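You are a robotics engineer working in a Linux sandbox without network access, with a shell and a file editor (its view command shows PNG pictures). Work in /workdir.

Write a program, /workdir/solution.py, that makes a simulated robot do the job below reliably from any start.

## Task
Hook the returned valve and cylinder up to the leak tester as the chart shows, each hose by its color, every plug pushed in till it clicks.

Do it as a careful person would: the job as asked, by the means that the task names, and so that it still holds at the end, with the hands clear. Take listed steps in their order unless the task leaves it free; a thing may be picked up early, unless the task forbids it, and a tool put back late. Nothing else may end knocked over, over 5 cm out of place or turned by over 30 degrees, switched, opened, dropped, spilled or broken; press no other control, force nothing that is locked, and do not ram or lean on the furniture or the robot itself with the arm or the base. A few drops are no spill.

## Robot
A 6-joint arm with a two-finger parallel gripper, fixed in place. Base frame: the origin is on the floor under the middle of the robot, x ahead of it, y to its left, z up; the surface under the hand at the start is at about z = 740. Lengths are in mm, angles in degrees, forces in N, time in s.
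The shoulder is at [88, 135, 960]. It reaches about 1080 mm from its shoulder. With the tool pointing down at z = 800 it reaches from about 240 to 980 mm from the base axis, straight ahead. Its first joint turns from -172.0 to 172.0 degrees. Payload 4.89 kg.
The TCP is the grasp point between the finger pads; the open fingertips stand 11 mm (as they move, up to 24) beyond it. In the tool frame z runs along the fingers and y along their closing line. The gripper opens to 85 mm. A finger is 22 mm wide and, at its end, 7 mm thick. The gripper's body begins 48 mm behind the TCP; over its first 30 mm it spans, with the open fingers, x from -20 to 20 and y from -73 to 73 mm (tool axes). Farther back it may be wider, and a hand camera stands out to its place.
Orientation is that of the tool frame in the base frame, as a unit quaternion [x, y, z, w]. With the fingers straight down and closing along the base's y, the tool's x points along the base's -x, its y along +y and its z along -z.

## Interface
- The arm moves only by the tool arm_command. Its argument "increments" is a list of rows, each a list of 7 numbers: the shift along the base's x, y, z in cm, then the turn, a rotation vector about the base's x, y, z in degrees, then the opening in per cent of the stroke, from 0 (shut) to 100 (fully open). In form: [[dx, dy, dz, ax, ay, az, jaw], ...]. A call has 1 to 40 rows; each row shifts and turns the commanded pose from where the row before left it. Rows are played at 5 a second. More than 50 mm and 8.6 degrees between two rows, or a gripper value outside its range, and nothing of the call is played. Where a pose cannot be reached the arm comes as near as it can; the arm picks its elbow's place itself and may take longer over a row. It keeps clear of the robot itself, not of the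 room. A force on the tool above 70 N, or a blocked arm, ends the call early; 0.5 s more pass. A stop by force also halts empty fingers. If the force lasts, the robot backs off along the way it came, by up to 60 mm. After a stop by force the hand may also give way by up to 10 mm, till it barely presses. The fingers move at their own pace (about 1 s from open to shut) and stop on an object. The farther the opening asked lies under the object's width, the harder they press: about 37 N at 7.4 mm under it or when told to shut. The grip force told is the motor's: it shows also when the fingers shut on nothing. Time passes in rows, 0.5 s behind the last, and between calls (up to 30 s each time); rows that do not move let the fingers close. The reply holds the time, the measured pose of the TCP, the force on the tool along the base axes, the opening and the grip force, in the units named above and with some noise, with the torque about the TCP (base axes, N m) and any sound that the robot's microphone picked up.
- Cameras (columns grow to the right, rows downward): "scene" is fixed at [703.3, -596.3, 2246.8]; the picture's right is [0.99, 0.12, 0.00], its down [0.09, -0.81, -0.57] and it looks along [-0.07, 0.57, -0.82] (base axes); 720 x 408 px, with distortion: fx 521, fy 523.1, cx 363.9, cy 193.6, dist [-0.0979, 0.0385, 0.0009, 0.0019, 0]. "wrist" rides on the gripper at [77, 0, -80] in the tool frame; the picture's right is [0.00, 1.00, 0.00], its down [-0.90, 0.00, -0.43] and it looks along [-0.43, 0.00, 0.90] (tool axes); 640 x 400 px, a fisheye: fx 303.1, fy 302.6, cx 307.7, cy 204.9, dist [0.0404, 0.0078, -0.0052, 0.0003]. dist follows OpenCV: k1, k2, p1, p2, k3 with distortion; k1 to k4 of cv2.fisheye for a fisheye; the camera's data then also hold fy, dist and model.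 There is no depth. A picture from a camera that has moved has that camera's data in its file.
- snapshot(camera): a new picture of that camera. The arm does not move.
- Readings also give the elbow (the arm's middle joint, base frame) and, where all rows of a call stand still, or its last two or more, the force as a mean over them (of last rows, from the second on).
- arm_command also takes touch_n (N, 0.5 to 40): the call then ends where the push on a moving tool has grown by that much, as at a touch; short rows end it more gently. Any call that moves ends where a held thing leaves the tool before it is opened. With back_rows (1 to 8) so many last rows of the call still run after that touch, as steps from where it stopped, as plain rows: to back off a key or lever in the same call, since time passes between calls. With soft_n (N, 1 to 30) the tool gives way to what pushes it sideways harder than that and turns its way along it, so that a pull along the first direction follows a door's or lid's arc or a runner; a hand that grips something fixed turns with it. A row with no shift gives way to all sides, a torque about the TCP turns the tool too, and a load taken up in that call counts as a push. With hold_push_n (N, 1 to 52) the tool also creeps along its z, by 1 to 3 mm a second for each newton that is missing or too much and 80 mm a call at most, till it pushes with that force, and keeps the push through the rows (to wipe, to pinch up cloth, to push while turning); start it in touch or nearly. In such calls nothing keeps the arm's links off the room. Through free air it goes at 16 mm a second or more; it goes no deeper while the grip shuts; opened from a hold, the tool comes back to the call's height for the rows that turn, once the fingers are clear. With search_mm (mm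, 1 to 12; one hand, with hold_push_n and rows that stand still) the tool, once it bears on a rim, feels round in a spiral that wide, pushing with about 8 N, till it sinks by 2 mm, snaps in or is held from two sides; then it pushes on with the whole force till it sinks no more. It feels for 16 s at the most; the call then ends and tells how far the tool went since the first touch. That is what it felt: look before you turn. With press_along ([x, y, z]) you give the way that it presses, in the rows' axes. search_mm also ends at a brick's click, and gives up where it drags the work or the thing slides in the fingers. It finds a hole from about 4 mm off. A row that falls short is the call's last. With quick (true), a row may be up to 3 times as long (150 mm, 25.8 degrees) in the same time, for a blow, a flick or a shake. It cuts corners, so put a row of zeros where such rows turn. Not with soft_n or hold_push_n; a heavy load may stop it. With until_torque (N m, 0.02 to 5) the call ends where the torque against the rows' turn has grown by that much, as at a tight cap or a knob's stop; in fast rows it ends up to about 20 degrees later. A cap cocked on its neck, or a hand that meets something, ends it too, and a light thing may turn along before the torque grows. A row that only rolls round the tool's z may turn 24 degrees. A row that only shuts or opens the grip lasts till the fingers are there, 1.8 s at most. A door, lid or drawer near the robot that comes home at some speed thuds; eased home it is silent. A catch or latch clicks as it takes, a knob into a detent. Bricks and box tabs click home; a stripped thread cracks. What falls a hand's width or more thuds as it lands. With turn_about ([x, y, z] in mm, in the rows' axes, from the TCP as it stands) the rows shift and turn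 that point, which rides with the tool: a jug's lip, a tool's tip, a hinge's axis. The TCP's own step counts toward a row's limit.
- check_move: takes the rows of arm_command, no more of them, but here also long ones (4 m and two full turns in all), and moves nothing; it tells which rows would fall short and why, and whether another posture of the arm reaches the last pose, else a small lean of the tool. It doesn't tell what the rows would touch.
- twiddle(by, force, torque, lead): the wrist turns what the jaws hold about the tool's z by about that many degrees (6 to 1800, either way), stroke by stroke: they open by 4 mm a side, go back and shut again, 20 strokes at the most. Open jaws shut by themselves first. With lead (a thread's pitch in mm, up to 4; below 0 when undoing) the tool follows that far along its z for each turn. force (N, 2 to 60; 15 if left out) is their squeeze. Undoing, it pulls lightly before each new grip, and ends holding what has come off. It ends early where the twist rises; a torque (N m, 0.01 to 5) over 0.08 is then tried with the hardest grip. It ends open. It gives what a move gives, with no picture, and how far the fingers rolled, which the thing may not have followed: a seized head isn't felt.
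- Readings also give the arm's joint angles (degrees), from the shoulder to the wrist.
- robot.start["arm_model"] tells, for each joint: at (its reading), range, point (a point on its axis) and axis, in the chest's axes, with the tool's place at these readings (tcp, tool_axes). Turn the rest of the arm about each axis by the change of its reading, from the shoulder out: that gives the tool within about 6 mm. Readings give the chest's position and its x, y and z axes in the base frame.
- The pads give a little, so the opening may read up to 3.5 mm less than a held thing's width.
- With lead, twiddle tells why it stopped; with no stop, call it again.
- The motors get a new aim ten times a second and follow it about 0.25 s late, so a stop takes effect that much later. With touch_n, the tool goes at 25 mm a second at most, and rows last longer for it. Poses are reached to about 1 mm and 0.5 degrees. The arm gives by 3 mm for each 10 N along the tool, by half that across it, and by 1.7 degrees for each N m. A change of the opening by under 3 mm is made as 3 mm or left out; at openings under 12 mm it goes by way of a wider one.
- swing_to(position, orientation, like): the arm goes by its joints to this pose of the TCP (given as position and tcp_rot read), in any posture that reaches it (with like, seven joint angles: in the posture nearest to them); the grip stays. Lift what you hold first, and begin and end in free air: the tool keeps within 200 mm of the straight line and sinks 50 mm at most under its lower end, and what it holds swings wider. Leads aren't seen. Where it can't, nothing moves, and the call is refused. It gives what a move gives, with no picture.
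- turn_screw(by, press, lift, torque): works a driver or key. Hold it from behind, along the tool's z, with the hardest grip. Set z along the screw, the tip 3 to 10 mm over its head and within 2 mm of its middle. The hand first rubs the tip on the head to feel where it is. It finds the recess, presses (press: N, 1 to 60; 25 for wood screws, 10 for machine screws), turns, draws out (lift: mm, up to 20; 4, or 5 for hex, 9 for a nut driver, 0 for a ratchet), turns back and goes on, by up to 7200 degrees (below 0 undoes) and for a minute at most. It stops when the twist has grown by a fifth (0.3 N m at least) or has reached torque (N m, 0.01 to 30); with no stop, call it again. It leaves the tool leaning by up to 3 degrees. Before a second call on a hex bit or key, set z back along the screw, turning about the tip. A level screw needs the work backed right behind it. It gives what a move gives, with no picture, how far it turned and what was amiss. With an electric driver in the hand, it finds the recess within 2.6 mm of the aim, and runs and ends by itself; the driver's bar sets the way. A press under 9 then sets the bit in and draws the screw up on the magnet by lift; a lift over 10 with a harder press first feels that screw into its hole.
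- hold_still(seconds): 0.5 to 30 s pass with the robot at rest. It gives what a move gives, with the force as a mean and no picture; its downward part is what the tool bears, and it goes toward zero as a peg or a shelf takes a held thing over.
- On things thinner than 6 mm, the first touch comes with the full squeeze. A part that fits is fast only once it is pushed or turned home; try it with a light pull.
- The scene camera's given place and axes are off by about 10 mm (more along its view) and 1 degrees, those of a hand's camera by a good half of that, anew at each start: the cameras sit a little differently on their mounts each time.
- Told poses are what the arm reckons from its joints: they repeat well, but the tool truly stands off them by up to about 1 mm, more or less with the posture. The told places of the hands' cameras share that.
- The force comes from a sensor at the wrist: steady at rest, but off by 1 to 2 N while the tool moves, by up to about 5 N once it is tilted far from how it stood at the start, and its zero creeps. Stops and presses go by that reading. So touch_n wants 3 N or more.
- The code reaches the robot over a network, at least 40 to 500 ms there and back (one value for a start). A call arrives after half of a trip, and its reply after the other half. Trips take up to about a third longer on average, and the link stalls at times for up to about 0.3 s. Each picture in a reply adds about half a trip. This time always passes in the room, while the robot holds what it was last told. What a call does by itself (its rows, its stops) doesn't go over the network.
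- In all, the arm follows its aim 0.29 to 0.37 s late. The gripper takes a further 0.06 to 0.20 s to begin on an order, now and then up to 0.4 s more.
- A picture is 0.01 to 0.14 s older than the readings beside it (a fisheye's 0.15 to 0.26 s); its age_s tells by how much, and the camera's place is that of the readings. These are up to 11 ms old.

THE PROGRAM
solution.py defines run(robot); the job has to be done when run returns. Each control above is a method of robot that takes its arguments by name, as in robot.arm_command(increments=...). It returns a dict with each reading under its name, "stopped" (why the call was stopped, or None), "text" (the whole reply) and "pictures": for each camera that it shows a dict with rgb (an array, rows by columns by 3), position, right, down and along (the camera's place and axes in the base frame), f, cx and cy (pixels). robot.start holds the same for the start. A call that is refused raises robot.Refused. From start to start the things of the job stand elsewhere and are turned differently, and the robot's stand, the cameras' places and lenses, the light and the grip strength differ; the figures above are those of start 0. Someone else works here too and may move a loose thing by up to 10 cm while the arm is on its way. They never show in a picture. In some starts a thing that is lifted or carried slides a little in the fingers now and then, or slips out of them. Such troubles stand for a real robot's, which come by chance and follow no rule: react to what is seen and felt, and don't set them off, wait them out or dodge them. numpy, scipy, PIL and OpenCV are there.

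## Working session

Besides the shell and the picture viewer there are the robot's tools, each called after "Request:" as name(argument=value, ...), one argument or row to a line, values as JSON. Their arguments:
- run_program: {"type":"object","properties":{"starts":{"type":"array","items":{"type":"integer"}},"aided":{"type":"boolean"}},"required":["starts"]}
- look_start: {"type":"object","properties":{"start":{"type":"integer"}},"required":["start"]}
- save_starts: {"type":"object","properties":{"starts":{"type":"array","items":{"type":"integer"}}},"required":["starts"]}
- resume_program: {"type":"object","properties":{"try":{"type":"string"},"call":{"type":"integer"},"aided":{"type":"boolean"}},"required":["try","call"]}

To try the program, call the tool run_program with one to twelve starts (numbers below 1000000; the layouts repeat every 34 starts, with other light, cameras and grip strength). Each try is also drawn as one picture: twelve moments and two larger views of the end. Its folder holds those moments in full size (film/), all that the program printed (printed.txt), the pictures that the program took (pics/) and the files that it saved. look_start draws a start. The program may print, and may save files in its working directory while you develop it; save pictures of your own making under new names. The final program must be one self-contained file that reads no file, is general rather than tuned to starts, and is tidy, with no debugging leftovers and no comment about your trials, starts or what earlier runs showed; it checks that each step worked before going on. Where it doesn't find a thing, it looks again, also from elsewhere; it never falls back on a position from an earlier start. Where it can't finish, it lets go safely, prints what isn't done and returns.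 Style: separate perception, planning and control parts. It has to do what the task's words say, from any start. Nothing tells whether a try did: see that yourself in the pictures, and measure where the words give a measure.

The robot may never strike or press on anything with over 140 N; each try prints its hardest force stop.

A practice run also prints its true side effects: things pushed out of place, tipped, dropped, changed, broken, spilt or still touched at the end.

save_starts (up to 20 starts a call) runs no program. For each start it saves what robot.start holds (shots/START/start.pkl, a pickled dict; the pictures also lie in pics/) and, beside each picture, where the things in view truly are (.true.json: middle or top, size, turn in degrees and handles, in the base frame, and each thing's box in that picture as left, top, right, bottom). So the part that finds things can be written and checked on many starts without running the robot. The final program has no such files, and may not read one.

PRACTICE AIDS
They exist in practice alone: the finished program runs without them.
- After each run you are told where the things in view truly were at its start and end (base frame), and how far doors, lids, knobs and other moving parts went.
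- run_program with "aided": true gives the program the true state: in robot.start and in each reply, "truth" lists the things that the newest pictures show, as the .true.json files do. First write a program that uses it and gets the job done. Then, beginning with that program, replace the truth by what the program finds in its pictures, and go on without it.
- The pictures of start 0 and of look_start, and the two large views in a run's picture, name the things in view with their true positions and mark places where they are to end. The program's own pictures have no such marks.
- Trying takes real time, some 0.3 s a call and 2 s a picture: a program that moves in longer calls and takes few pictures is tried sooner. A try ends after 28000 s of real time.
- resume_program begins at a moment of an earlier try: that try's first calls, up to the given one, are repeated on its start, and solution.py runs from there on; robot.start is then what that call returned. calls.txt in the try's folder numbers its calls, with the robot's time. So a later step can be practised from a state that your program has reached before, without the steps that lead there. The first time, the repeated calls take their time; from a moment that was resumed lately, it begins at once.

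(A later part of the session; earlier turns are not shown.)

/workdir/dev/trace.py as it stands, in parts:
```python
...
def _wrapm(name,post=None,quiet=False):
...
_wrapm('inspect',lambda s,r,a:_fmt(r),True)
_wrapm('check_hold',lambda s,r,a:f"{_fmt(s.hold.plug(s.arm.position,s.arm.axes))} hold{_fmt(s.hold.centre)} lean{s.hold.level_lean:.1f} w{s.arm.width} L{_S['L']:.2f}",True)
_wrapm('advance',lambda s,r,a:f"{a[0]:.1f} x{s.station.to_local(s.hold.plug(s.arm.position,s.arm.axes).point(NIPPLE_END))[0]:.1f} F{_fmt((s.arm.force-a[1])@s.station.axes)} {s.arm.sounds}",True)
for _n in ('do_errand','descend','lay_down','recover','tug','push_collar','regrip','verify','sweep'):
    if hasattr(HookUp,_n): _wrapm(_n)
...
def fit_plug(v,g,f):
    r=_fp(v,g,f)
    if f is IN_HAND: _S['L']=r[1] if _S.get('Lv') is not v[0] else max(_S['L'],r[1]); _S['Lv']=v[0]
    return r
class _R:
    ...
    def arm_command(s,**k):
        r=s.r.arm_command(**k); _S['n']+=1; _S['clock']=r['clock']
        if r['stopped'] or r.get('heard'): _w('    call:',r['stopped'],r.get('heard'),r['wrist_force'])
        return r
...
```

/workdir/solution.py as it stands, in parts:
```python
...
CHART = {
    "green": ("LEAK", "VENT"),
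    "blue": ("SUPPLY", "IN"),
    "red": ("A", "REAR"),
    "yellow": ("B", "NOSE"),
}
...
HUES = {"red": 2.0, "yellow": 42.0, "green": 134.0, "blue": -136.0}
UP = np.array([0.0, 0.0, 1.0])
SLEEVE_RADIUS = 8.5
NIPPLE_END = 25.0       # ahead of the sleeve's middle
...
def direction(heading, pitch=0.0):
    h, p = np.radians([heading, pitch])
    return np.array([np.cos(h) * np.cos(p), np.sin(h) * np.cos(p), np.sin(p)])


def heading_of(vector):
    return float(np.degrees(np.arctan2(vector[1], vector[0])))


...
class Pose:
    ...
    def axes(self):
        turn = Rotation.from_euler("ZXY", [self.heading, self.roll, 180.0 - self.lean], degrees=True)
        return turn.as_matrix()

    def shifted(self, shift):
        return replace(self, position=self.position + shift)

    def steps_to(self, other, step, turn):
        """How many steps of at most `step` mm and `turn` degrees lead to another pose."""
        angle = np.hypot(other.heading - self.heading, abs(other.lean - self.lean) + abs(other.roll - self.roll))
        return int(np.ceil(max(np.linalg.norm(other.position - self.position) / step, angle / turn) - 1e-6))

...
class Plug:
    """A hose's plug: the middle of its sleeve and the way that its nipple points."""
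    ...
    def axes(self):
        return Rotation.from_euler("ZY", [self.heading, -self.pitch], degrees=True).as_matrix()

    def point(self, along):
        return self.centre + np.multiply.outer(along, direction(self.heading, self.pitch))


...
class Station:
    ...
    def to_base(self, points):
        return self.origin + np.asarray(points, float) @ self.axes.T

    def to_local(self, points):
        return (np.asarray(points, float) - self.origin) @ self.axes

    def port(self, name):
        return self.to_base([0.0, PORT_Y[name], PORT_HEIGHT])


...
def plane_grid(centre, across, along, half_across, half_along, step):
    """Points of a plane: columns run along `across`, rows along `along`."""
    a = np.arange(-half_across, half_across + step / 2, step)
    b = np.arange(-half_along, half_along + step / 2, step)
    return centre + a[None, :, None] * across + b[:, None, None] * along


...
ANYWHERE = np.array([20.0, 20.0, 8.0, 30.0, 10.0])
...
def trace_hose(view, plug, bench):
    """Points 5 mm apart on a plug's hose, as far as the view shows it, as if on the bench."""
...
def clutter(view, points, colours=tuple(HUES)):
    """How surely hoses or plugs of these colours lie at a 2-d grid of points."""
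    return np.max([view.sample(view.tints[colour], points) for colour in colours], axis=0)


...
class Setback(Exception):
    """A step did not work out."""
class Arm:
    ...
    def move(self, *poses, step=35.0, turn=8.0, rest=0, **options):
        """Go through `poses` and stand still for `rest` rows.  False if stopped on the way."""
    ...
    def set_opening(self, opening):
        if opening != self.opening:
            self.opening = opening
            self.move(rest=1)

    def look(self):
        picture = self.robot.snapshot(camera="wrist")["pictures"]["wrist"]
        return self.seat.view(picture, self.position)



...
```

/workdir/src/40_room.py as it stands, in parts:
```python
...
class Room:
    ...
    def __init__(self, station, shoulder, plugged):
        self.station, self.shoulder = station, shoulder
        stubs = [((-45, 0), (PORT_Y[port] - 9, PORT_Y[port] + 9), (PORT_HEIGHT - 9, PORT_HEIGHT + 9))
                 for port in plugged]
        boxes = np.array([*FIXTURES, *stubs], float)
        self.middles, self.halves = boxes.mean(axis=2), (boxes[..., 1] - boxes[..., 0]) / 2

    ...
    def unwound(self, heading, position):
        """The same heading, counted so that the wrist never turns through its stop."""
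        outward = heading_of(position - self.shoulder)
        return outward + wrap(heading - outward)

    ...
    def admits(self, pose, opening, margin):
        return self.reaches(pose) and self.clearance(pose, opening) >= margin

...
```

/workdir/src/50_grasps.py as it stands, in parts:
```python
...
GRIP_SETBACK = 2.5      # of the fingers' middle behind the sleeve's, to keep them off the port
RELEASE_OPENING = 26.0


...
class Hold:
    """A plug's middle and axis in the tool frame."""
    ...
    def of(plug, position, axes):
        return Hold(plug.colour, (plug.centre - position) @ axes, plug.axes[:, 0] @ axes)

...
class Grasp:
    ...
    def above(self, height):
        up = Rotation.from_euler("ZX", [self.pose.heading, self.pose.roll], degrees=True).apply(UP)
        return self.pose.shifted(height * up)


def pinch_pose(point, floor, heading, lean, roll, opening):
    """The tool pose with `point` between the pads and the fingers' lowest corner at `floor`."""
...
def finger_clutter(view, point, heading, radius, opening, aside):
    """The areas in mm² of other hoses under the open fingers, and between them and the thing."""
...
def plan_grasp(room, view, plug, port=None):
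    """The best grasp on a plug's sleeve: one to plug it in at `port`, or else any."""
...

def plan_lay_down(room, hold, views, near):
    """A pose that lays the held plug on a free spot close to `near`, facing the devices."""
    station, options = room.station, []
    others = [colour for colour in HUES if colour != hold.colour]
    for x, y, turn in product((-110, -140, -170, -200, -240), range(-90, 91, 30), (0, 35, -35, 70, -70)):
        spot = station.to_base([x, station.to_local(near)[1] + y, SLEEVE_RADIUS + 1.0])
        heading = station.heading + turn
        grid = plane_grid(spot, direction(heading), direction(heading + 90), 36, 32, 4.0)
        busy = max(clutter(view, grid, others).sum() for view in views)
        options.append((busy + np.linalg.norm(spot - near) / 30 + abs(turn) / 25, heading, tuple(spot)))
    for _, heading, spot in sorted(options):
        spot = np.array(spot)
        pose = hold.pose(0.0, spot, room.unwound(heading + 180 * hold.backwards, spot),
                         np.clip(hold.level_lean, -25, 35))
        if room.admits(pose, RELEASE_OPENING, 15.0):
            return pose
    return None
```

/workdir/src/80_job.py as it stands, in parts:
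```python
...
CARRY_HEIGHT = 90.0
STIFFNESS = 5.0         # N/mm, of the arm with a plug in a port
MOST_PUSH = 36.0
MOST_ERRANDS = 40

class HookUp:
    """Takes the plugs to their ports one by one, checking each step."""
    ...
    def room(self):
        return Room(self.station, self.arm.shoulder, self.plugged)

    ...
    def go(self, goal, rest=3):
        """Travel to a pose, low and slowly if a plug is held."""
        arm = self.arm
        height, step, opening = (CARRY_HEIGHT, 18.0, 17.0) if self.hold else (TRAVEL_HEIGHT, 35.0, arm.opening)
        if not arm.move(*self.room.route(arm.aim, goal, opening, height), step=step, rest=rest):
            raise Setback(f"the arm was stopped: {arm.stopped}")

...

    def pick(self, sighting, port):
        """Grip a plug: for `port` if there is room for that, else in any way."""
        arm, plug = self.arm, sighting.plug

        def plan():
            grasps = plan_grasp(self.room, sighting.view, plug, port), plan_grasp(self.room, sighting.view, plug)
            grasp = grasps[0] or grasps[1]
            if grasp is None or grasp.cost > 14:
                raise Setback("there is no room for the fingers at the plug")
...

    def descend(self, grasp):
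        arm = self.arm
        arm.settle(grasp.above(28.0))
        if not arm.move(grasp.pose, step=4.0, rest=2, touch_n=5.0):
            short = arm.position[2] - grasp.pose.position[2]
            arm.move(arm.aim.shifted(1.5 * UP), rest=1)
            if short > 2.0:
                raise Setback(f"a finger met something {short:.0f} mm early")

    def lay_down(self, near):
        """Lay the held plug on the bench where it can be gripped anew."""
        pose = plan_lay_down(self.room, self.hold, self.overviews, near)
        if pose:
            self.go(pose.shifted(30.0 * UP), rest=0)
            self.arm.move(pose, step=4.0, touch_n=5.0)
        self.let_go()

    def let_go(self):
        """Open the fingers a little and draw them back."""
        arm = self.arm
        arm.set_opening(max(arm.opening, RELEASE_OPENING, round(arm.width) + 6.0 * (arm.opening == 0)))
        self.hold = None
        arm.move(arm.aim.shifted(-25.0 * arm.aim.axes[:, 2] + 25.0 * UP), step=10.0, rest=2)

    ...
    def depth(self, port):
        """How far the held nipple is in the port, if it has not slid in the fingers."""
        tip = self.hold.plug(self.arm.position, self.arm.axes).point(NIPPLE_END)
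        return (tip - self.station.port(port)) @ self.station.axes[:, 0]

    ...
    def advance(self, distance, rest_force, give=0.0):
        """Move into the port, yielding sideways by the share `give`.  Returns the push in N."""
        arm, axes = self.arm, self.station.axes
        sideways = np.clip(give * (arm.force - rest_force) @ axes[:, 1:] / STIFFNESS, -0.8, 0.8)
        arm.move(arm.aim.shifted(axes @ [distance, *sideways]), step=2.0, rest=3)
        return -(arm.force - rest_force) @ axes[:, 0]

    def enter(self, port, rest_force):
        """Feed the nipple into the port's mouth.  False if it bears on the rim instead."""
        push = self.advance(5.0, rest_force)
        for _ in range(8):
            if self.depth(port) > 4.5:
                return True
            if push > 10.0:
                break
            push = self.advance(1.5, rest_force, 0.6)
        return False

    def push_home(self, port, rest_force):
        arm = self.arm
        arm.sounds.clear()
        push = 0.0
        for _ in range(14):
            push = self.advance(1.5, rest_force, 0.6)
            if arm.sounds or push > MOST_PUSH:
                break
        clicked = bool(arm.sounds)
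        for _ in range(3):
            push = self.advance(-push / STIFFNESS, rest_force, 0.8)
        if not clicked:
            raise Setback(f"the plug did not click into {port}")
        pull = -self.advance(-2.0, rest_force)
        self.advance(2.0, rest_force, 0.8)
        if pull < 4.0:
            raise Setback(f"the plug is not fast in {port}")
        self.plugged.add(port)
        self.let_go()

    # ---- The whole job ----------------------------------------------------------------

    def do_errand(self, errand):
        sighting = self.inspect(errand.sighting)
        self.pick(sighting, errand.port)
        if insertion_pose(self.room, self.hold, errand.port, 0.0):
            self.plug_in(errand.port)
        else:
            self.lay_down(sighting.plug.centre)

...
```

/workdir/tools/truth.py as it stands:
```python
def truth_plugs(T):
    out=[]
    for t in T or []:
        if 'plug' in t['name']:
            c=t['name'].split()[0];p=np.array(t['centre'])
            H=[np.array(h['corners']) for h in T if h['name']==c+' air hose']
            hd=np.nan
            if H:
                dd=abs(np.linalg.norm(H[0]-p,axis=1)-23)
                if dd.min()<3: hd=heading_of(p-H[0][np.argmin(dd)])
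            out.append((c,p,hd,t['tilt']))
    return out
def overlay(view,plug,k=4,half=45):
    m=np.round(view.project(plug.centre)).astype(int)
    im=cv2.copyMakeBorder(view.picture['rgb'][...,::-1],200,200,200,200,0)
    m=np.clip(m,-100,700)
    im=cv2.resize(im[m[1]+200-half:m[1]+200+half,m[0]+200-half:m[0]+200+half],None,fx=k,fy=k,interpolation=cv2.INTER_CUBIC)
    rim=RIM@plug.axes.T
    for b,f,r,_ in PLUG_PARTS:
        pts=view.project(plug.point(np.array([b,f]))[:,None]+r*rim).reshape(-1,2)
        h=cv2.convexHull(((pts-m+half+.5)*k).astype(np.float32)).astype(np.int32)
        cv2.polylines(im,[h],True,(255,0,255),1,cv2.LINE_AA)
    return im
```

```bash
cd /workdir && head -150 runs/012_start2/log.txt | cut -c1-200
```

```text
[22 t40] station [745.4 392.8 739.1] 44.99 [-3.1  0.8  5.1 -0.   0.3 -0.2]
[27 t51]    survey => 2 views, y[-191, -106]h71L0.89 r[-84, -171]h62L0.89 y[-240, -88]h72L0.88 g[-84, 80]h-86L0.85 g[-136, 76]h-85L0.85 b[-208, 30]h-79L0.81 b[-258, 20]h-79L0.80 r[-38, -194]h64L0.80
[27 t51] do_errand <green[-84.4, 79.9, 8.3] h-86 p1.7 err[-0.4, -0.8, -0.6] tilt90 L0.85 ->LEAK c16.9>
[29 t56]    inspect => green[-82.9, 79.2, 4.8] h-86 p3.4 err[0.2, 0.6, -4.1] tilt90 L0.84
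[31 t60] descend G(P[-83.9, 93.1, 27.3] h-86 l30 r0 o34.0 c0.0)
[40 t78]    check_hold => green[-86.6, 221.2, 50.2] h-0 p0.5 err[-0.9, 0.9, -0.6] tilt91 hold[-1.5, 0.9, 22.7] lean30.0 w16.8 L0.82
[45 t88]    advance => 5.0 x0.4 F[-0.5, -0.1, 0.3] []
[46 t90]    advance => 1.5 x1.6 F[-1.8, 1.1, 0.4] []
[47 t92]    advance => 1.5 x2.1 F[-4.1, 1.8, 0.6] []
[48 t94]    advance => 1.5 x2.7 F[-5.8, 0.4, 0.5] []
[49 t95]    advance => 1.5 x3.8 F[-8.2, 0.6, 1.0] []
[50 t97]    advance => 1.5 x6.5 F[-5.6, 1.4, 0.1] []
[51 t99]    advance => 1.5 x7.1 F[-9.3, 0.6, 0.7] []
[52 t101]    advance => 1.5 x7.2 F[-10.8, 0.5, 0.7] []
[53 t102]    advance => 1.5 x8.0 F[-14.5, -0.6, 1.1] []
[54 t104]    advance => 1.5 x8.4 F[-16.8, -0.3, 1.4] []
[55 t106]    advance => 1.5 x8.9 F[-19.1, 0.1, 0.5] []
[56 t108]     call: None snap [-8.3, -9.6, -1.4]
[56 t108]    advance => 1.5 x12.8 F[-12.7, -0.9, -1.0] ['snap']
[57 t109]    advance => -2.5 x12.8 F[-7.7, -0.3, -1.6] ['snap']
[58 t111]    advance => -1.5 x12.8 F[-1.1, 0.0, -0.4] ['snap']
[59 t113]    advance => -0.2 x12.8 F[-1.0, -0.3, -0.5] ['snap']
[60 t115]    advance => -2.0 x12.7 F[4.8, -1.4, -1.2] ['snap']
[61 t116]    advance => 2.0 x12.8 F[-0.4, -0.4, 0.4] ['snap']
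[67 t128]    survey => 2 views, y[-192, -106]h71L0.90 r[-85, -171]h62L0.88 y[-240, -88]h71L0.87 g[-125, 87]h-55L0.87 b[-207, 31]h-77L0.81 b[-258, 19]h-78L0.80 r[-38, -194]h64L0.79
[67 t128] do_errand <green[-124.8, 87.4, 8.3] h-55 p0.5 err[0.3, 0.4, -1.6] tilt90 L0.87 ->VENT c9.2>
[69 t132]    inspect => green[-124.0, 87.4, 7.5] h-55 p1.9 err[0.6, 1.0, -2.4] tilt90 L0.84
[72 t137] descend G(P[-131.8, 98.5, 27.3] h-55 l30 r0 o34.0 c0.0)
[81 t154]    check_hold => green[-84.3, 90.7, 50.7] h0 p1.7 err[-0.1, 0.5, -0.1] tilt90 hold[-2.0, 0.9, 22.4] lean29.0 w16.8 L0.79
[86 t165]    advance => 5.0 x-0.2 F[-0.2, 0.0, 0.1] ['snap']
[87 t167]    advance => 1.5 x1.9 F[-1.0, -0.7, 1.1] ['snap']
[88 t168]    advance => 1.5 x2.7 F[-2.4, 0.4, 0.5] ['snap']
[89 t170]    advance => 1.5 x3.6 F[-5.6, -0.7, 0.4] ['snap']
[90 t172]    advance => 1.5 x4.3 F[-7.5, -0.8, 0.5] ['snap']
[91 t174]    advance => 1.5 x6.3 F[-4.3, 0.1, 0.4] ['snap']
[92 t175]    advance => 1.5 x7.6 F[-7.1, -0.4, 1.6] []
[93 t177]    advance => 1.5 x8.0 F[-9.1, -0.4, 2.1] []
[94 t179]    advance => 1.5 x8.6 F[-11.8, 0.4, 2.7] []
[95 t181]    advance => 1.5 x9.2 F[-15.4, -0.5, 2.8] []
[96 t182]    advance => 1.5 x9.8 F[-18.6, 0.3, 1.1] []
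[97 t184]     call: None snap [-9.3, -7.8, 0.0]
[97 t184]    advance => 1.5 x13.4 F[-13.1, 1.0, 0.1] ['snap']
[98 t186]    advance => -2.6 x13.4 F[-3.4, 0.5, -0.8] ['snap']
[99 t188]    advance => -0.7 x13.4 F[-0.7, -0.0, -2.2] ['snap']
[100 t190]    advance => -0.1 x13.4 F[-1.2, 0.2, -3.3] ['snap']
[101 t191]    advance => -2.0 x13.4 F[5.2, 0.5, -2.2] ['snap']
[102 t193]    advance => 2.0 x13.5 F[-0.4, 0.3, 0.1] ['snap']
[108 t204]    survey => 2 views, y[-191, -106]h71L0.90 y[-240, -88]h72L0.90 r[-84, -171]h63L0.88 b[-208, 31]h-77L0.81 b[-258, 19]h-78L0.80 r[-38, -194]h64L0.80
[108 t204] do_errand <red[-84.2, -170.9, 8.5] h63 p-1.6 err[-0.5, 0.5, -0.4] tilt90 L0.88 ->A c16.9>
[110 t209]    inspect => red[-84.8, -170.7, 9.9] h63 p-1.3 err[-0.6, 1.1, 1.1] tilt90 L0.88
[113 t214] descend G(P[-90.7, -182.5, 27.3] h63 l30 r0 o34.0 c0.0)
[122 t232]    check_hold => red[-84.2, -27.9, 48.3] h1 p3.7 err[1.4, 0.6, -0.6] tilt92 hold[-2.8, 1.2, 24.3] lean26.2 w16.8 L0.83
[127 t242]    advance => 5.0 x-0.1 F[0.1, -0.1, 0.0] ['snap']
[128 t244]    advance => 1.5 x1.1 F[0.2, 0.1, -0.3] ['snap']
[129 t246]    advance => 1.5 x2.7 F[-1.4, 0.8, 0.4] ['snap']
[130 t248]    advance => 1.5 x4.2 F[-2.8, 1.3, 1.1] ['snap']
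[131 t249]    advance => 1.5 x4.7 F[-4.3, 1.9, 1.0] ['snap']
[132 t251]    advance => 1.5 x5.0 F[-5.5, 0.1, 0.8] []
[133 t253]    advance => 1.5 x8.2 F[-4.6, 0.3, 0.5] []
[134 t254]    advance => 1.5 x8.7 F[-5.5, 1.8, 0.6] []
[135 t256]    advance => 1.5 x9.5 F[-9.6, 0.8, 1.1] []
[136 t258]    advance => 1.5 x9.9 F[-12.6, 1.7, 1.6] []
[137 t260]    advance => 1.5 x10.1 F[-14.2, -0.0, 1.5] []
[138 t261]    advance => 1.5 x10.8 F[-18.3, 0.5, 1.2] []
[139 t263]    advance => 1.5 x11.1 F[-20.1, 0.7, 1.4] []
[140 t265]     call: None snap [-9.2, -9.1, 0.1]
[140 t265]    advance => 1.5 x15.0 F[-12.2, -0.2, -0.1] ['snap']
[141 t267]    advance => -2.4 x15.0 F[-6.9, -0.7, -0.9] ['snap']
[142 t269]    advance => -1.4 x15.0 F[-0.6, -0.5, -2.4] ['snap']
[143 t270]    advance => -0.1 x15.0 F[-0.8, -0.1, -3.0] ['snap']
[144 t272]    advance => -2.0 x15.1 F[2.7, -1.1, -3.1] ['snap']
[145 t274]    advance => 2.0 x15.1 F[-0.1, 0.1, -0.1] ['snap']
[145 t274]   !! do_errand the plug is not fast in A
[145 t274] recover 
[146 t276]     call: None pop [-0.5, 0.4, -0.1]
[146 t276] lay_down [717.5, 321.0, 809.6]
[154 t293]    survey => 2 views, r[-59, -135]h-0L0.90 y[-192, -106]h71L0.90 r[-106, -26]h14L0.89 y[-239, -88]h72L0.88 b[-258, 19]h-78L0.82 b[-207, 31]h-77L0.82
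[154 t293] do_errand <red[-59.2, -135.3, 8.3] h-0 p1.3 err[0.2, 0.1, -1.6] tilt90 L0.90 ->REAR c16.6>
[156 t296]    inspect => red[-59.5, -135.1, 8.1] h-0 p-0.4 err[0.0, 0.2, -1.8] tilt90 L0.89
[159 t302] descend G(P[-73.1, -135.0, 27.3] h-0 l30 r0 o34.0 c0.0)
[168 t319]    check_hold => red[-84.4, -188.0, 49.5] h1 p2.5 err[0.5, 1.1, -1.4] tilt91 hold[-3.5, 1.0, 23.4] lean26.6 w16.8 L0.83
[172 t327]    advance => 5.0 x0.0 F[-0.2, 0.0, -0.4] ['snap', 'pop']
[173 t329]    advance => 1.5 x2.1 F[-0.1, 0.1, -0.2] ['snap', 'pop']
[174 t331]    advance => 1.5 x3.2 F[-0.2, -0.3, -0.2] ['snap', 'pop']
[175 t332]    advance => 1.5 x4.0 F[-2.9, 1.3, 0.6] ['snap', 'pop']
[176 t334]    advance => 1.5 x4.6 F[-4.6, 1.7, 1.0] ['snap', 'pop']
[177 t336]    advance => 1.5 x5.5 F[-7.0, 0.9, 0.9] []
[178 t338]    advance => 1.5 x8.1 F[-4.3, 0.6, 0.1] []
[179 t339]    advance => 1.5 x8.6 F[-6.3, 0.2, -0.2] []
[180 t341]    advance => 1.5 x9.2 F[-9.8, 1.5, 0.9] []
[181 t343]    advance => 1.5 x9.7 F[-12.9, 0.8, 1.2] []
[182 t344]    advance => 1.5 x10.1 F[-15.8, 1.5, 0.3] []
[183 t346]    advance => 1.5 x10.6 F[-18.6, 2.9, 2.1] []
[184 t348]    advance => 1.5 x10.8 F[-21.6, 1.9, 0.9] []
[185 t350]     call: None snap [-10.5, -10.4, -0.7]
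[185 t350]    advance => 1.5 x15.0 F[-15.0, -0.2, -0.7] ['snap']
[186 t352]    advance => -3.0 x15.0 F[-3.1, -1.3, -1.2] ['snap']
[187 t353]    advance => -0.6 x15.0 F[-3.0, -1.2, -1.2] ['snap']
[188 t355]    advance => -0.6 x14.9 F[-0.2, -2.9, -1.8] ['snap']
[189 t357]    advance => -2.0 x15.0 F[5.9, -3.5, -2.6] ['snap']
[190 t359]    advance => 2.0 x14.9 F[0.2, -0.9, 0.1] ['snap']
[196 t371]    survey => 2 views, r[-100, -2]h36L0.88 b[-207, 31]h-77L0.82 b[-258, 20]h-78L0.81 y[-190, -106]h10L0.72 y[-206, -109]h-167L0.72
[196 t371] do_errand <red[-99.6, -2.1, 8.4] h36 p-0.1 err[-0.3, 0.6, -1.4] tilt90 L0.88 ->A c10.8>
[198 t375]    inspect => red[-100.0, -2.3, 8.1] h37 p-0.1 err[-0.6, 0.6, -1.8] tilt90 L0.87
[201 t381] descend G(P[-110.9, -10.5, 27.3] h37 l30 r0 o34.0 c0.0)
[210 t397]    check_hold => red[-84.3, -29.1, 49.4] h1 p2.1 err[0.7, 0.2, -0.5] tilt90 hold[-3.0, 1.1, 24.0] lean27.2 w16.8 L0.84
[215 t408]    advance => 5.0 x0.2 F[0.3, 0.2, 0.3] ['snap']
[216 t409]    advance => 1.5 x2.2 F[0.1, -0.0, 0.3] ['snap']
[217 t411]    advance => 1.5 x3.3 F[-0.6, 0.4, 0.7] ['snap']
[218 t413]    advance => 1.5 x4.2 F[-3.5, 1.6, 0.9] ['snap']
[219 t415]    advance => 1.5 x4.9 F[-5.5, 0.5, 0.9] ['snap']
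[220 t416]    advance => 1.5 x5.9 F[-7.9, 0.9, 1.3] []
[221 t418]    advance => 1.5 x8.0 F[-4.1, 0.0, 1.1] []
[222 t420]    advance => 1.5 x8.9 F[-7.9, 0.3, 2.0] []
[223 t422]    advance => 1.5 x9.1 F[-9.0, 0.2, 0.6] []
[224 t423]    advance => 1.5 x9.8 F[-14.1, 0.2, 0.9] []
[225 t425]    advance => 1.5 x10.0 F[-16.1, -0.2, 1.2] []
[226 t427]    advance => 1.5 x10.3 F[-19.3, 0.9, 1.1] []
[227 t429]    advance => 1.5 x10.9 F[-22.1, -0.1, 0.6] []
[228 t430]     call: None snap [-10.8, -10.9, -0.8]
[228 t430]    advance => 1.5 x14.9 F[-14.6, -0.3, -0.5] ['snap']
[229 t432]    advance => -2.9 x14.9 F[-7.2, -0.9, -1.1] ['snap']
[230 t434]    advance => -1.4 x14.9 F[-3.6, 0.1, -1.5] ['snap']
[231 t436]    advance => -0.7 x14.9 F[-0.9, -0.5, -2.6] ['snap']
[232 t437]    advance => -2.0 x14.9 F[5.1, -2.1, -3.9] ['snap']
[233 t439]    advance => 2.0 x14.9 F[-0.7, -0.5, -2.6] ['snap']
[247 t467]    survey => 6 views, b[-207, 32]h-77L0.85 y[-206, -106]h54L0.85 b[-258, 20]h-78L0.81
[247 t467] do_errand <blue[-207.4, 31.8, 8.0] h-77 p-1.4 err[-0.9, 0.1, -1.9] tilt90 L0.85 ->SUPPLY c18.1>
[249 t472]    inspect => blue[-206.4, 31.3, 10.4] h-77 p-0.4 err[-0.3, 1.0, 0.5] tilt90 L0.84
[252 t477] descend G(P[-209.4, 44.1, 27.3] h-76 l30 r0 o34.0 c0.0)
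[261 t496]    check_hold => blue[-84.4, 301.0, 49.5] h1 p-0.6 err[0.6, 0.7, -1.4] tilt90 hold[-2.2, 1.1, 24.0] lean30.2 w16.8 L0.81
[265 t504]    advance => 5.0 x0.8 F[0.3, -0.1, -0.2] ['snap']
[266 t506]    advance => 1.5 x1.5 F[0.4, -0.1, -0.2] ['snap']
[267 t508]    advance => 1.5 x2.7 F[-0.9, 0.4, -1.6] ['snap']
[268 t510]    advance => 1.5 x4.0 F[-3.6, 1.3, -0.7] ['snap']
[269 t511]    advance => 1.5 x4.7 F[-5.7, 1.4, -0.2] ['snap']
[270 t513]    advance => 1.5 x5.4 F[-7.9, 0.4, 0.4] []
[271 t515]    advance => 1.5 x8.0 F[-4.7, 0.9, 0.3] []
[272 t517]    advance => 1.5 x8.5 F[-8.3, 0.3, 0.9] []
[273 t518]    advance => 1.5 x8.7 F[-9.8, 0.1, 0.9] []
[274 t520]    advance => 1.5 x9.7 F[-14.2, 0.1, 0.5] []
[275 t522]    advance => 1.5 x10.0 F[-16.5, -1.0, 0.0] []
[276 t524]    advance => 1.5 x10.4 F[-19.3, -0.7, 1.9] []
[277 t525]     call: None snap [-9.1, -8.8, -0.1]
[277 t525]    advance => 1.5 x14.0 F[-12.1, 0.2, -0.6] ['snap']
[278 t527]    advance => -2.4 x14.0 F[-7.3, -0.8, -1.4] ['snap']
[279 t529]    advance => -1.5 x14.0 F[-3.3, 0.6, -1.9] ['snap']
[280 t531]    advance => -0.7 x14.0 F[-0.8, 0.1, -1.0] ['snap']
[281 t532]    advance => -2.0 x14.0 F[6.2, 1.0, -1.5] ['snap']
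[282 t534]    advance => 2.0 x14.0 F[-0.1, -0.1, 0.1] ['snap']
```

View /workdir/runs/012_start2/film.png

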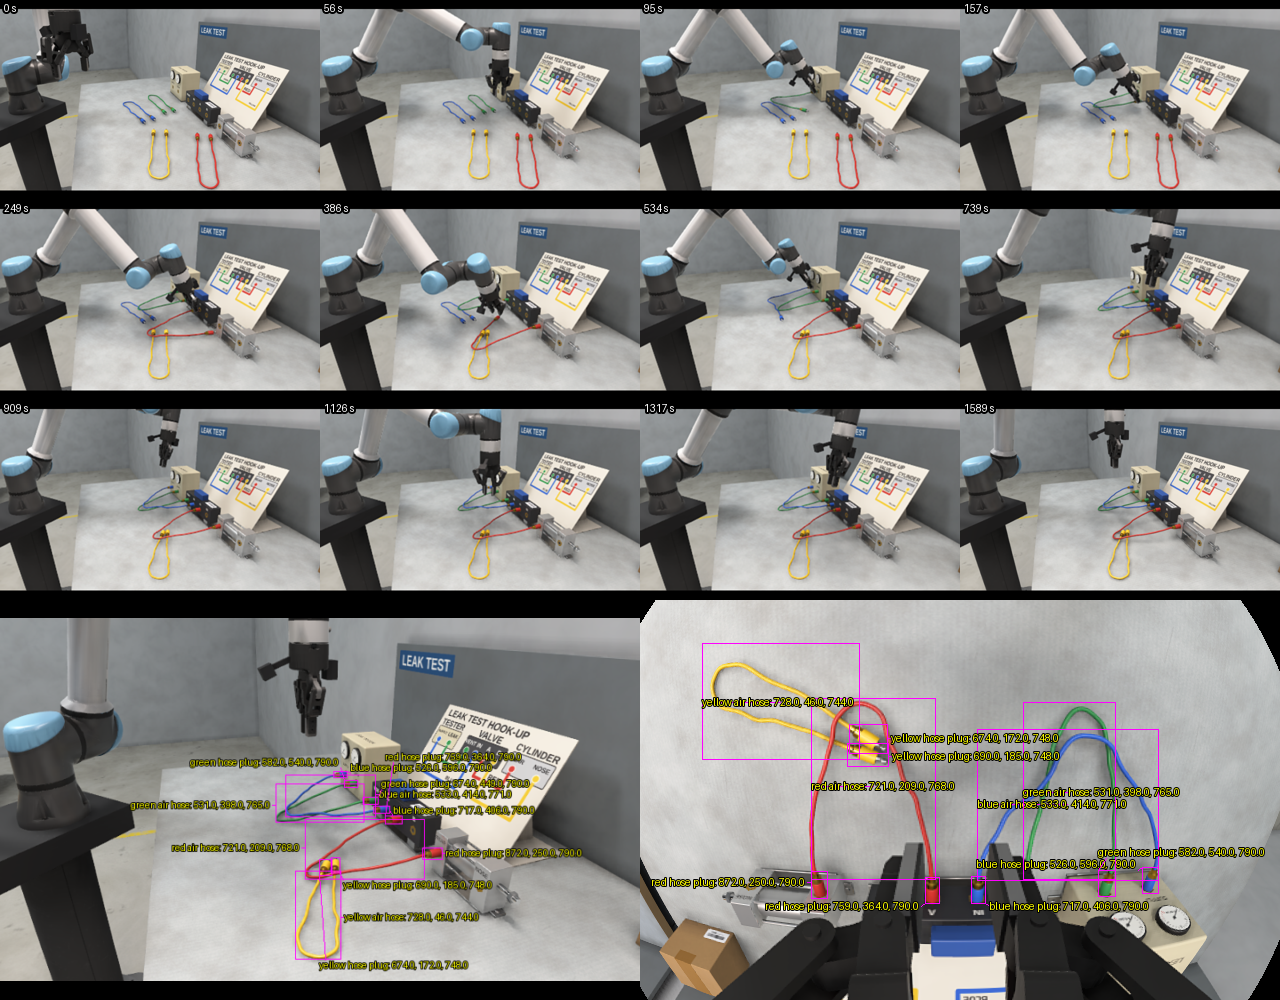

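```bash
cd /workdir && python3 - <<'E'
s=open('src/50_grasps.py').read()
a=s.index('def plan_lay_down')
s=s[:a]+'''def plan_tug(room, view, plug):
    """A grasp on the hose of a plug that cannot be gripped, and the length of hose up to the plug."""
    bench, options = room.station.origin[2], []
    hose = trace_hose(view, plug, bench)[:56]
    for k in range(2, len(hose) - 2):
        heading, length = heading_of(hose[k - 2] - hose[k + 2]), 35.0 + 5.0 * k
        if clutter(view, hose[None, k - 2:k + 3], [plug.colour]).min() < 0.5:
            continue
        for opening, lean, turn in product((26.0, 18.0), (10, 30), (0, 180)):
            cost = sum(finger_clutter(view, hose[k], heading, 3.0, opening, 0.0)) / 4
            cost += length / 25 + (26 - opening) / 8 + lean / 20 + turn / 60
            options.append((cost, k, length, opening, heading + turn, lean))
    for cost, k, length, opening, heading, lean in sorted(options):
        pose = pinch_pose(hose[k], bench + 0.7, room.unwound(heading, hose[k]), lean, 0.0, opening)
        grasp = Grasp(pose, opening, cost)
        if all(room.admits(grasp.above(height), opening, 4.0) for height in (0, 25, 50)):
            heading = heading_of(hose[k - 2] - hose[k + 2])
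            return grasp, Plug(plug.colour, hose[k] + length * direction(heading) + 4.5 * UP, heading)
    return None, None


def plan_lay_down(room, hold, views, near, avoid=0.0):
    """A pose that lays the held plug on a free spot, facing the devices, `avoid` or more from `near`."""
    station, options = room.station, []
    anchors = [station.port(port) for port in CHART[hold.colour] if port in room.plugged]
    others = [colour for colour in HUES if colour != hold.colour]
    for x, y, turn in product(range(-100, -330, -30), range(-150, 151, 30), (0, 35, -35, 70, -70)):
        spot = station.to_base([x, station.to_local(near)[1] + y, SLEEVE_RADIUS + 1.0])
        heading, distance = station.heading + turn, np.linalg.norm(spot - near)
        grid = plane_grid(spot - 10 * direction(heading), direction(heading), direction(heading + 90), 48, 36, 4.0)
        busy = max(clutter(view, grid, others).sum() + 0.2 * clutter(view, grid).sum() for view in views)
        if distance >= avoid:
            options.append((busy / 2 + distance / 30 + abs(turn) / 25, heading, tuple(spot)))
    free_length = HOSE_LENGTH - np.linalg.norm(hold.centre)
    for _, heading, spot in sorted(options):
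        pose = hold.pose(0.0, np.array(spot), room.unwound(heading + 180 * hold.backwards, spot),
                         np.clip(hold.level_lean, -25, 35))
        if (room.admits(pose, RELEASE_OPENING, 15.0) and station.to_local(pose.position)[0] > -420
                and all(np.linalg.norm(pose.position - anchor) < free_length for anchor in anchors)):
            return pose
    return None


'''
s=s.replace('RELEASE_OPENING = 26.0','RELEASE_OPENING = 26.0\nHOSE_LENGTH = 400.0     # what may be used of the shortest hose')
open('src/50_grasps.py','w').write(s)
s=open('src/40_room.py').read()
s=s.replace("self.station, self.shoulder = station, shoulder","self.station, self.shoulder, self.plugged = station, shoulder, plugged")
open('src/40_room.py','w').write(s)
s=open('src/80_job.py').read()
s=s.replace("STIFFNESS = 5.0 ","STIFFNESS = 3.5 ")
a=s.index('    def pick(');b=s.index('    def descend(')
s=s[:a]+'''    def choose_grasp(self, view, plug, port):
        """A grasp for `port` if there is room for that, else any grasp, else None."""
        grasps = plan_grasp(self.room, view, plug, port), plan_grasp(self.room, view, plug)
        return next((grasp for grasp in grasps if grasp and grasp.cost < WORST_GRASP), None)

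    def pick(self, sighting, port, grasp):
        """Look once more from just above the plug, then grip its sleeve and lift it."""
        arm, bench = self.arm, self.station.origin[2]
        arm.set_opening(grasp.opening)
        self.go(grasp.above(50.0))
        plug, likeness = fit_plug([sighting.view, arm.look()], sighting.plug, ANYWHERE)
        if likeness < 0.55:
            raise Setback("the plug has moved")
        if plug.centre[2] < bench + SLEEVE_RADIUS + 2.5 and abs(plug.pitch) < 5:
            plug = replace(plug, centre=np.append(plug.centre[:2], bench + SLEEVE_RADIUS), pitch=0.0)
        grasp, earlier = self.choose_grasp(sighting.view, plug, port), grasp
        if grasp is None:
            raise Setback("there is no room for the fingers at the plug")
        arm.set_opening(grasp.opening)
        if earlier.pose.steps_to(grasp.pose, 10, 20) > 1:
            self.go(grasp.above(50.0))
        self.grip(grasp, plug, 14.5, 19.5)
        arm.move(grasp.above(50.0), step=12.0)

    def tug(self, sighting):
        """Draw a plug that cannot be gripped to a free spot by its hose."""
        arm = self.arm
        grasp, trailing = plan_tug(self.room, sighting.view, sighting.plug)
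        if grasp is None:
            raise Setback("there is no room for the fingers at the plug or its hose")
        arm.set_opening(grasp.opening)
        self.go(grasp.above(50.0), rest=0)
        self.grip(grasp, trailing, 2.0, 10.0)
        drawn = (grasp.above(8.0).shifted(-length * trailing.axes[:, 0]) for length in (70, 45, 20))
        arm.move(next((pose for pose in drawn if self.room.admits(pose, 17.0, 4.0)), grasp.above(8.0)),
                 step=5.0, touch_n=8.0)
        self.lay_down(sighting.plug.centre, avoid=60.0)

    def grip(self, grasp, plug, thinnest, thickest):
        arm = self.arm
        self.descend(grasp)
        hold = Hold.of(plug, arm.position, arm.axes)
        arm.set_opening(0.0)
        arm.move(rest=2)
        if not thinnest < arm.width < thickest:
            raise Setback(f"the fingers shut to {arm.width:.1f} mm")
        self.hold = replace(hold, centre=hold.centre * [1, 0, 1])

'''+s[b:]
s=s.replace('''    def lay_down(self, near):''','''    def lay_down(self, near, avoid=0.0):''').replace("self.overviews, near)","self.overviews, near, avoid)")
s=s.replace("MOST_ERRANDS = 40","MOST_ERRANDS = 24\nWORST_GRASP = 8.0")
a=s.index('    def push_home(');b=s.index('    # ---- The whole job')
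s=s[:a]+'''    def push_home(self, port, rest_force):
        arm = self.arm
        arm.sounds.clear()
        push = 0.0
        for _ in range(12):
            push = self.advance(2.0, rest_force, 0.4)
            if "snap" in arm.sounds or push > MOST_PUSH:
                break
        deepest = self.depth(port)
        for _ in range(7):
            push = self.advance(-np.clip((push + TEST_PULL) / STIFFNESS, 1.0, 4.0), rest_force, 0.4)
            if push < -TEST_PULL or self.depth(port) < deepest - 3.0:
                break
        fast = push < -TEST_PULL and self.depth(port) > deepest - 3.0
        self.advance(-push / STIFFNESS, rest_force, 0.4)
        if not fast:
            raise Setback(f"the plug is not fast in {port}")
        self.plugged.add(port)
        self.let_go()

'''+s[b:]
s=s.replace("MOST_PUSH = 36.0","MOST_PUSH = 34.0\nTEST_PULL = 6.0")
s=s.replace("push = self.advance(5.0, rest_force)","push = self.advance(7.0, rest_force)").replace("self.advance(1.5, rest_force, 0.6)","self.advance(1.5, rest_force, 0.4)")
s=s.replace('''        self.pick(sighting, errand.port)
''','''        grasp = self.choose_grasp(sighting.view, sighting.plug, errand.port)
        if grasp is None:
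            return self.tug(sighting)
        self.pick(sighting, errand.port, grasp)
''')
open('src/80_job.py','w').write(s)
s=open('dev/trace.py').read()
a=s.index("_wrapm('advance'");b=s.index("for _n in")
s=s[:a]+'''_adv=HookUp.advance
def _advance(s,d,rf,give=0.0):
    r=_adv(s,d,rf,give); f=(s.arm.force-rf)@s.station.axes
    _S.setdefault('adv',[]).append(f"{s.station.to_local(s.hold.plug(s.arm.position,s.arm.axes).point(NIPPLE_END))[0]:.1f}:{r:.0f}"+(f"({f[1]:.0f},{f[2]:.0f})" if max(abs(f[1:]))>2.5 else ""))
    _S['tcpx']=max(_S.get('tcpx',-99),s.station.to_local(s.arm.position+s.arm.axes@[-11,0,24])[0])
    return r
HookUp.advance=_advance
_w0=_w
def _w(*a):
    if _S.get('adv'): x=_S.pop('adv'); _w0('    adv',' '.join(x),'finger x',round(_S.pop('tcpx'),1))
    _w0(*a)
'''+s[b:]
s=s.replace("if r['stopped'] or r.get('heard'): _w(","_S['gf']=r['gripper_force']\n        if r.get('heard')=='snap' and not r['stopped']: _S.setdefault('adv',[]).append('SNAP')\n        elif r['stopped'] or r.get('heard'): _w(")
s=s.replace("w{s.arm.width} L","w{s.arm.width} gf{_S['gf']} L").replace("round(_S.pop('tcpx'),1)","round(_S.pop('tcpx',0),1)")
open('dev/trace.py','w').write(s)
E
cat > build.sh <<'E'
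#!/bin/bash
cd /workdir; if [ "$1" = final ]; then cat src/*.py > solution.py; else cat src/*.py dev/trace.py > solution.py; fi
cd /tmp && python3 -c "
import sys;sys.dont_write_bytecode=True;sys.path.insert(0,'/workdir');import solution"
E
chmod +x build.sh; ./build.sh
```

```text
(no output)
```

Request:
run_program(
  starts=[2,1,0,19,24,26],
  aided=true,
)

```text
start 2: the program ran to its end; ended at 718 s after 365 calls; force stops 0; side effects: none; picture: runs/013_start2/film.png
truly, at the start (base frame, mm): blue air hose middle [444.0, 322.0, 744.0]; blue hose plug middle [549.0, 224.0, 748.0], turned 73.0 degrees; blue hose plug middle [578.0, 268.0, 748.0], turned -146.0 degrees; green air hose middle [505.0, 461.0, 744.0]; green hose plug middle [596.0, 350.0, 748.0], turned -166.0 degrees; green hose plug middle [630.0, 390.0, 748.0], turned -174.0 degrees; red air hose middle [876.0, 87.0, 744.0]; red hose plug middle [807.0, 213.0, 748.0], turned 167.0 degrees; red hose plug middle [856.0, 229.0, 748.0], turned 37.0 degrees; yellow air hose middle [723.0, 44.0, 744.0]; yellow hose plug middle [638.0, 160.0, 748.0], turned 172.0 degrees; yellow hose plug middle [685.0, 183.0, 748.0], turned 155.0 degrees
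truly, at the end (base frame, mm): blue air hose middle [533.0, 414.0, 772.0]; blue hose plug middle [717.0, 406.0, 790.0], turned -41.0 degrees; blue hose plug middle [526.0, 596.0, 790.0], turned 153.0 degrees; green air hose middle [531.0, 398.0, 765.0]; green hose plug middle [674.0, 449.0, 790.0], turned -50.0 degrees; green hose plug middle [582.0, 540.0, 790.0], turned 155.0 degrees; red air hose middle [720.0, 210.0, 766.0]; red hose plug middle [759.0, 364.0, 790.0], turned -40.0 degrees; red hose plug middle [872.0, 250.0, 790.0], turned -49.0 degrees; yellow air hose middle [787.0, 152.0, 768.0]; yellow hose plug middle [802.0, 321.0, 790.0], turned -50.0 degrees; yellow hose plug middle [957.0, 166.0, 790.0], turned 143.0 degrees
All four hoses are connected.

start 1: the program ran to its end; ended at 838 s after 419 calls; force stops 0; side effects: none; picture: runs/013_start1/film.png
truly, at the start (base frame, mm): blue air hose middle [438.0, 327.0, 744.0]; blue hose plug middle [549.0, 235.0, 748.0], turned 77.0 degrees; blue hose plug middle [575.0, 280.0, 748.0], turned -142.0 degrees; green air hose middle [529.0, 447.0, 744.0]; green hose plug middle [645.0, 363.0, 748.0], turned -151.0 degrees; green hose plug middle [668.0, 410.0, 748.0], turned -159.0 degrees; red air hose middle [874.0, 220.0, 744.0]; red hose plug middle [753.0, 290.0, 748.0], turned -147.0 degrees; red hose plug middle [781.0, 333.0, 748.0], turned 70.0 degrees; yellow air hose middle [649.0, 25.0, 744.0]; yellow hose plug middle [605.0, 162.0, 748.0], turned 153.0 degrees; yellow hose plug middle [657.0, 168.0, 748.0], turned 137.0 degrees
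truly, at the end (base frame, mm): blue air hose middle [569.0, 379.0, 765.0]; blue hose plug middle [752.0, 370.0, 790.0], turned 144.0 degrees; blue hose plug middle [561.0, 561.0, 789.0], turned 155.0 degrees; green air hose middle [568.0, 360.0, 766.0]; green hose plug middle [710.0, 413.0, 790.0], turned 154.0 degrees; green hose plug middle [618.0, 505.0, 789.0], turned 145.0 degrees; red air hose middle [712.0, 220.0, 756.0]; red hose plug middle [795.0, 328.0, 790.0], turned 141.0 degrees; red hose plug middle [782.0, 337.0, 748.0], turned 169.0 degrees; yellow air hose middle [823.0, 116.0, 767.0]; yellow hose plug middle [837.0, 285.0, 790.0], turned -51.0 degrees; yellow hose plug middle [993.0, 130.0, 790.0], turned 151.0 degrees; hook-up chart middle [982.0, 391.0, 873.0], turned -45.0 degrees
red to REAR: the plug is out of reach
red to REAR: the plug is out of reach
red to REAR: the plug is out of reach
red to REAR: the plug is out of reach
red to REAR: the plug is out of reach
red to REAR: the plug is out of reach
red to REAR: the plug is out of reach
red to REAR: the plug is out of reach
red to REAR: the plug is out of reach
red to REAR: the plug is out of reach
red to REAR: the plug is out of reach
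red to REAR: the plug is out of reach
red to REAR: the plug is out of reach
red to REAR: the plug is out of reach
red to REAR: the plug is out of reach
red to REAR: the plug is out of reach
Not done: the red hose is not in REAR.

start 0: the program ran to its end; ended at 1301 s after 650 calls; force stops 0; side effects: none; picture: runs/013_start0/film.png
truly, at the start (base frame, mm): blue air hose middle [446.0, 559.0, 744.0]; blue hose plug middle [455.0, 415.0, 748.0], turned 30.0 degrees; blue hose plug middle [506.0, 428.0, 748.0], turned 171.0 degrees; green air hose middle [596.0, 493.0, 744.0]; green hose plug middle [667.0, 368.0, 748.0], turned -176.0 degrees; green hose plug middle [707.0, 402.0, 748.0], turned 176.0 degrees; red air hose middle [885.0, 329.0, 802.0]; red hose plug middle [763.0, 323.0, 749.0], turned 124.0 degrees; red hose plug middle [778.0, 374.0, 748.0], turned -128.0 degrees; yellow air hose middle [830.0, 210.0, 744.0]; yellow hose plug middle [686.0, 216.0, 748.0], turned -137.0 degrees; yellow hose plug middle [698.0, 267.0, 748.0], turned -154.0 degrees
truly, at the end (base frame, mm): blue air hose middle [548.0, 499.0, 778.0]; blue hose plug middle [717.0, 477.0, 790.0], turned -45.0 degrees; blue hose plug middle [526.0, 667.0, 790.0], turned 129.0 degrees; green air hose middle [522.0, 554.0, 774.0]; green hose plug middle [673.0, 519.0, 790.0], turned -61.0 degrees; green hose plug middle [583.0, 611.0, 790.0], turned 141.0 degrees; red air hose middle [838.0, 356.0, 798.0]; red hose plug middle [760.0, 434.0, 790.0], turned 136.0 degrees; red hose plug middle [778.0, 421.0, 749.0], turned -141.0 degrees; yellow air hose middle [788.0, 222.0, 766.0]; yellow hose plug middle [802.0, 391.0, 790.0], turned -49.0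 degrees; yellow hose plug middle [957.0, 236.0, 790.0], turned 32.0 degrees; hook-up chart middle [911.0, 533.0, 873.0], turned -48.0 degrees
yellow to B: the plug sits askew in the fingers
red to REAR: there is no room for the fingers at the plug or its hose
red to REAR: there is no room for the fingers at the plug or its hose
red to REAR: the plug is not where it was seen
blue to IN: the plug has moved
red to REAR: there is no room for the fingers at the plug or its hose
red to REAR: there is no room for the fingers at the plug or its hose
red to REAR: there is no room for the fingers at the plug or its hose
red to REAR: there is no room for the fingers at the plug or its hose
red to REAR: there is no room for the fingers at the plug or its hose
red to REAR: there is no room for the fingers at the plug or its hose
red to REAR: there is no room for the fingers at the plug or its hose
red to REAR: there is no room for the fingers at the plug or its hose
Not done: the red hose is not in REAR.

start 19: the program ran to its end; ended at 1262 s after 623 calls; force stops 0; side effects: none; picture: runs/013_start19/film.png
truly, at the start (base frame, mm): blue air hose middle [607.0, 23.0, 744.0]; blue hose plug middle [521.0, -97.0, 748.0], turned 2.0 degrees; blue hose plug middle [576.0, -114.0, 748.0], turned -18.0 degrees; green air hose middle [671.0, 65.0, 746.0]; green hose plug middle [675.0, -76.0, 749.0], turned -6.0 degrees; green hose plug middle [703.0, -73.0, 748.0], turned 5.0 degrees; red air hose middle [580.0, -371.0, 751.0]; red hose plug middle [648.0, -244.0, 749.0], turned 110.0 degrees; red hose plug middle [688.0, -277.0, 748.0], turned 121.0 degrees; yellow air hose middle [589.0, -511.0, 744.0]; yellow hose plug middle [515.0, -388.0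, 748.0], turned -179.0 degrees; yellow hose plug middle [564.0, -370.0, 748.0], turned 145.0 degrees
truly, at the end (base frame, mm): blue air hose middle [619.0, -34.0, 769.0]; blue hose plug middle [743.0, -170.0, 790.0], turned -98.0 degrees; blue hose plug middle [744.0, 100.0, 790.0], turned -105.0 degrees; green air hose middle [604.0, -87.0, 754.0]; green hose plug middle [744.0, -110.0, 790.0], turned -92.0 degrees; green hose plug middle [740.0, -92.0, 749.0], turned 76.0 degrees; red air hose middle [607.0, -314.0, 768.0]; red hose plug middle [744.0, -230.0, 790.0], turned -89.0 degrees; red hose plug middle [743.0, -390.0, 790.0], turned 85.0 degrees; yellow air hose middle [614.0, -398.0, 769.0]; yellow hose plug middle [744.0, -290.0, 790.0], turned -90.0 degrees; yellow hose plug middle [744.0, -510.0, 790.0], turned 95.0 degrees
green to VENT: a finger met something 5 mm early
yellow to B: the plug is not where it was seen
green to VENT: a finger met something 4 mm early
green to LEAK: there is no room for the fingers at the plug or its hose
green to LEAK: there is no room for the fingers at the plug or its hose
yellow to B: there is no room for the fingers at the plug or its hose
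green to VENT: a finger met something 5 mm early
green to VENT: a finger met something 4 mm early
yellow to B: there is no room for the fingers at the plug or its hose
green to LEAK: a finger met something 7 mm early
green to LEAK: the plug is out of reach
green to LEAK: the plug is out of reach
green to LEAK: the plug is out of reach
green to LEAK: the plug is out of reach
green to LEAK: the plug is not where it was seen
green to LEAK: the plug is out of reach
Not done: the green hose is not in LEAK.

start 24: the program ran to its end; ended at 998 s after 462 calls; force stops 0; side effects: none; picture: runs/013_start24/film.png
truly, at the start (base frame, mm): blue air hose middle [-52.0, 557.0, 744.0]; blue hose plug middle [84.0, 510.0, 748.0], turned 97.0 degrees; blue hose plug middle [92.0, 561.0, 748.0], turned -122.0 degrees; green air hose middle [-12.0, 677.0, 744.0]; green hose plug middle [131.0, 664.0, 748.0], turned -121.0 degrees; green hose plug middle [127.0, 716.0, 748.0], turned -128.0 degrees; red air hose middle [573.0, 704.0, 744.0]; red hose plug middle [432.0, 674.0, 748.0], turned -120.0 degrees; red hose plug middle [431.0, 726.0, 748.0], turned 110.0 degrees; yellow air hose middle [516.0, 467.0, 744.0]; yellow hose plug middle [380.0, 512.0, 748.0], turned -153.0 degrees; yellow hose plug middle [405.0, 558.0, 748.0], turned -170.0 degrees
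truly, at the end (base frame, mm): blue air hose middle [85.0, 620.0, 768.0]; blue hose plug middle [220.0, 744.0, 790.0], turned 0.0 degrees; blue hose plug middle [-50.0, 744.0, 790.0], turned -170.0 degrees; green air hose middle [63.0, 616.0, 766.0]; green hose plug middle [160.0, 744.0, 790.0], turned -118.0 degrees; green hose plug middle [30.0, 744.0, 790.0], turned -2.0 degrees; red air hose middle [416.0, 617.0, 760.0]; red hose plug middle [281.0, 744.0, 790.0], turned 105.0 degrees; red hose plug middle [533.0, 744.0, 750.0], turned -103.0 degrees; yellow air hose middle [445.0, 615.0, 765.0]; yellow hose plug middle [340.0, 743.0, 790.0], turned 6.0 degrees; yellow hose plug middle [560.0, 744.0, 790.0], turned 131.0 degrees
red to REAR: the plug is not where it was seen
red to REAR: the plug is not where it was seen
red to REAR: the plug is out of reach
red to REAR: the plug is out of reach
red to REAR: the plug is out of reach
red to REAR: the plug is out of reach
red to REAR: the plug is out of reach
red to REAR: the plug is out of reach
red to REAR: the plug is out of reach
red to REAR: the plug is out of reach
red to REAR: the plug is out of reach
red to REAR: the plug is out of reach
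red to REAR: the plug is out of reach
red to REAR: the plug is out of reach
red to REAR: the plug is out of reach
red to REAR: the plug is out of reach
Not done: the red hose is not in REAR.

start 26: the program ran to its end; ended at 688 s after 366 calls; force stops 0; side effects: none; picture: runs/013_start26/film.png
truly, at the start (base frame, mm): blue air hose middle [406.0, 459.0, 744.0]; blue hose plug middle [495.0, 346.0, 748.0], turned 65.0 degrees; blue hose plug middle [530.0, 385.0, 748.0], turned -154.0 degrees; green air hose middle [549.0, 603.0, 744.0]; green hose plug middle [584.0, 476.0, 748.0], turned 69.0 degrees; green hose plug middle [635.0, 484.0, 748.0], turned 164.0 degrees; red air hose middle [722.0, 244.0, 744.0]; red hose plug middle [604.0, 327.0, 748.0], turned 102.0 degrees; red hose plug middle [640.0, 363.0, 748.0], turned 60.0 degrees; yellow air hose middle [852.0, 148.0, 744.0]; yellow hose plug middle [707.0, 190.0, 748.0], turned -139.0 degrees; yellow hose plug middle [777.0, 279.0, 748.0], turned 67.0 degrees
truly, at the end (base frame, mm): blue air hose middle [533.0, 484.0, 769.0]; blue hose plug middle [717.0, 477.0, 790.0], turned -57.0 degrees; blue hose plug middle [526.0, 666.0, 790.0], turned -100.0 degrees; green air hose middle [511.0, 482.0, 760.0]; green hose plug middle [531.0, 600.0, 752.0], turned 71.0 degrees; green hose plug middle [583.0, 611.0, 790.0], turned 167.0 degrees; red air hose middle [719.0, 282.0, 765.0]; red hose plug middle [759.0, 434.0, 790.0], turned -43.0 degrees; red hose plug middle [872.0, 320.0, 790.0], turned -17.0 degrees; yellow air hose middle [788.0, 221.0, 767.0]; yellow hose plug middle [802.0, 391.0, 790.0], turned -36.0 degrees; yellow hose plug middle [957.0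, 236.0, 790.0], turned -34.0 degrees
All four hoses are connected.
```

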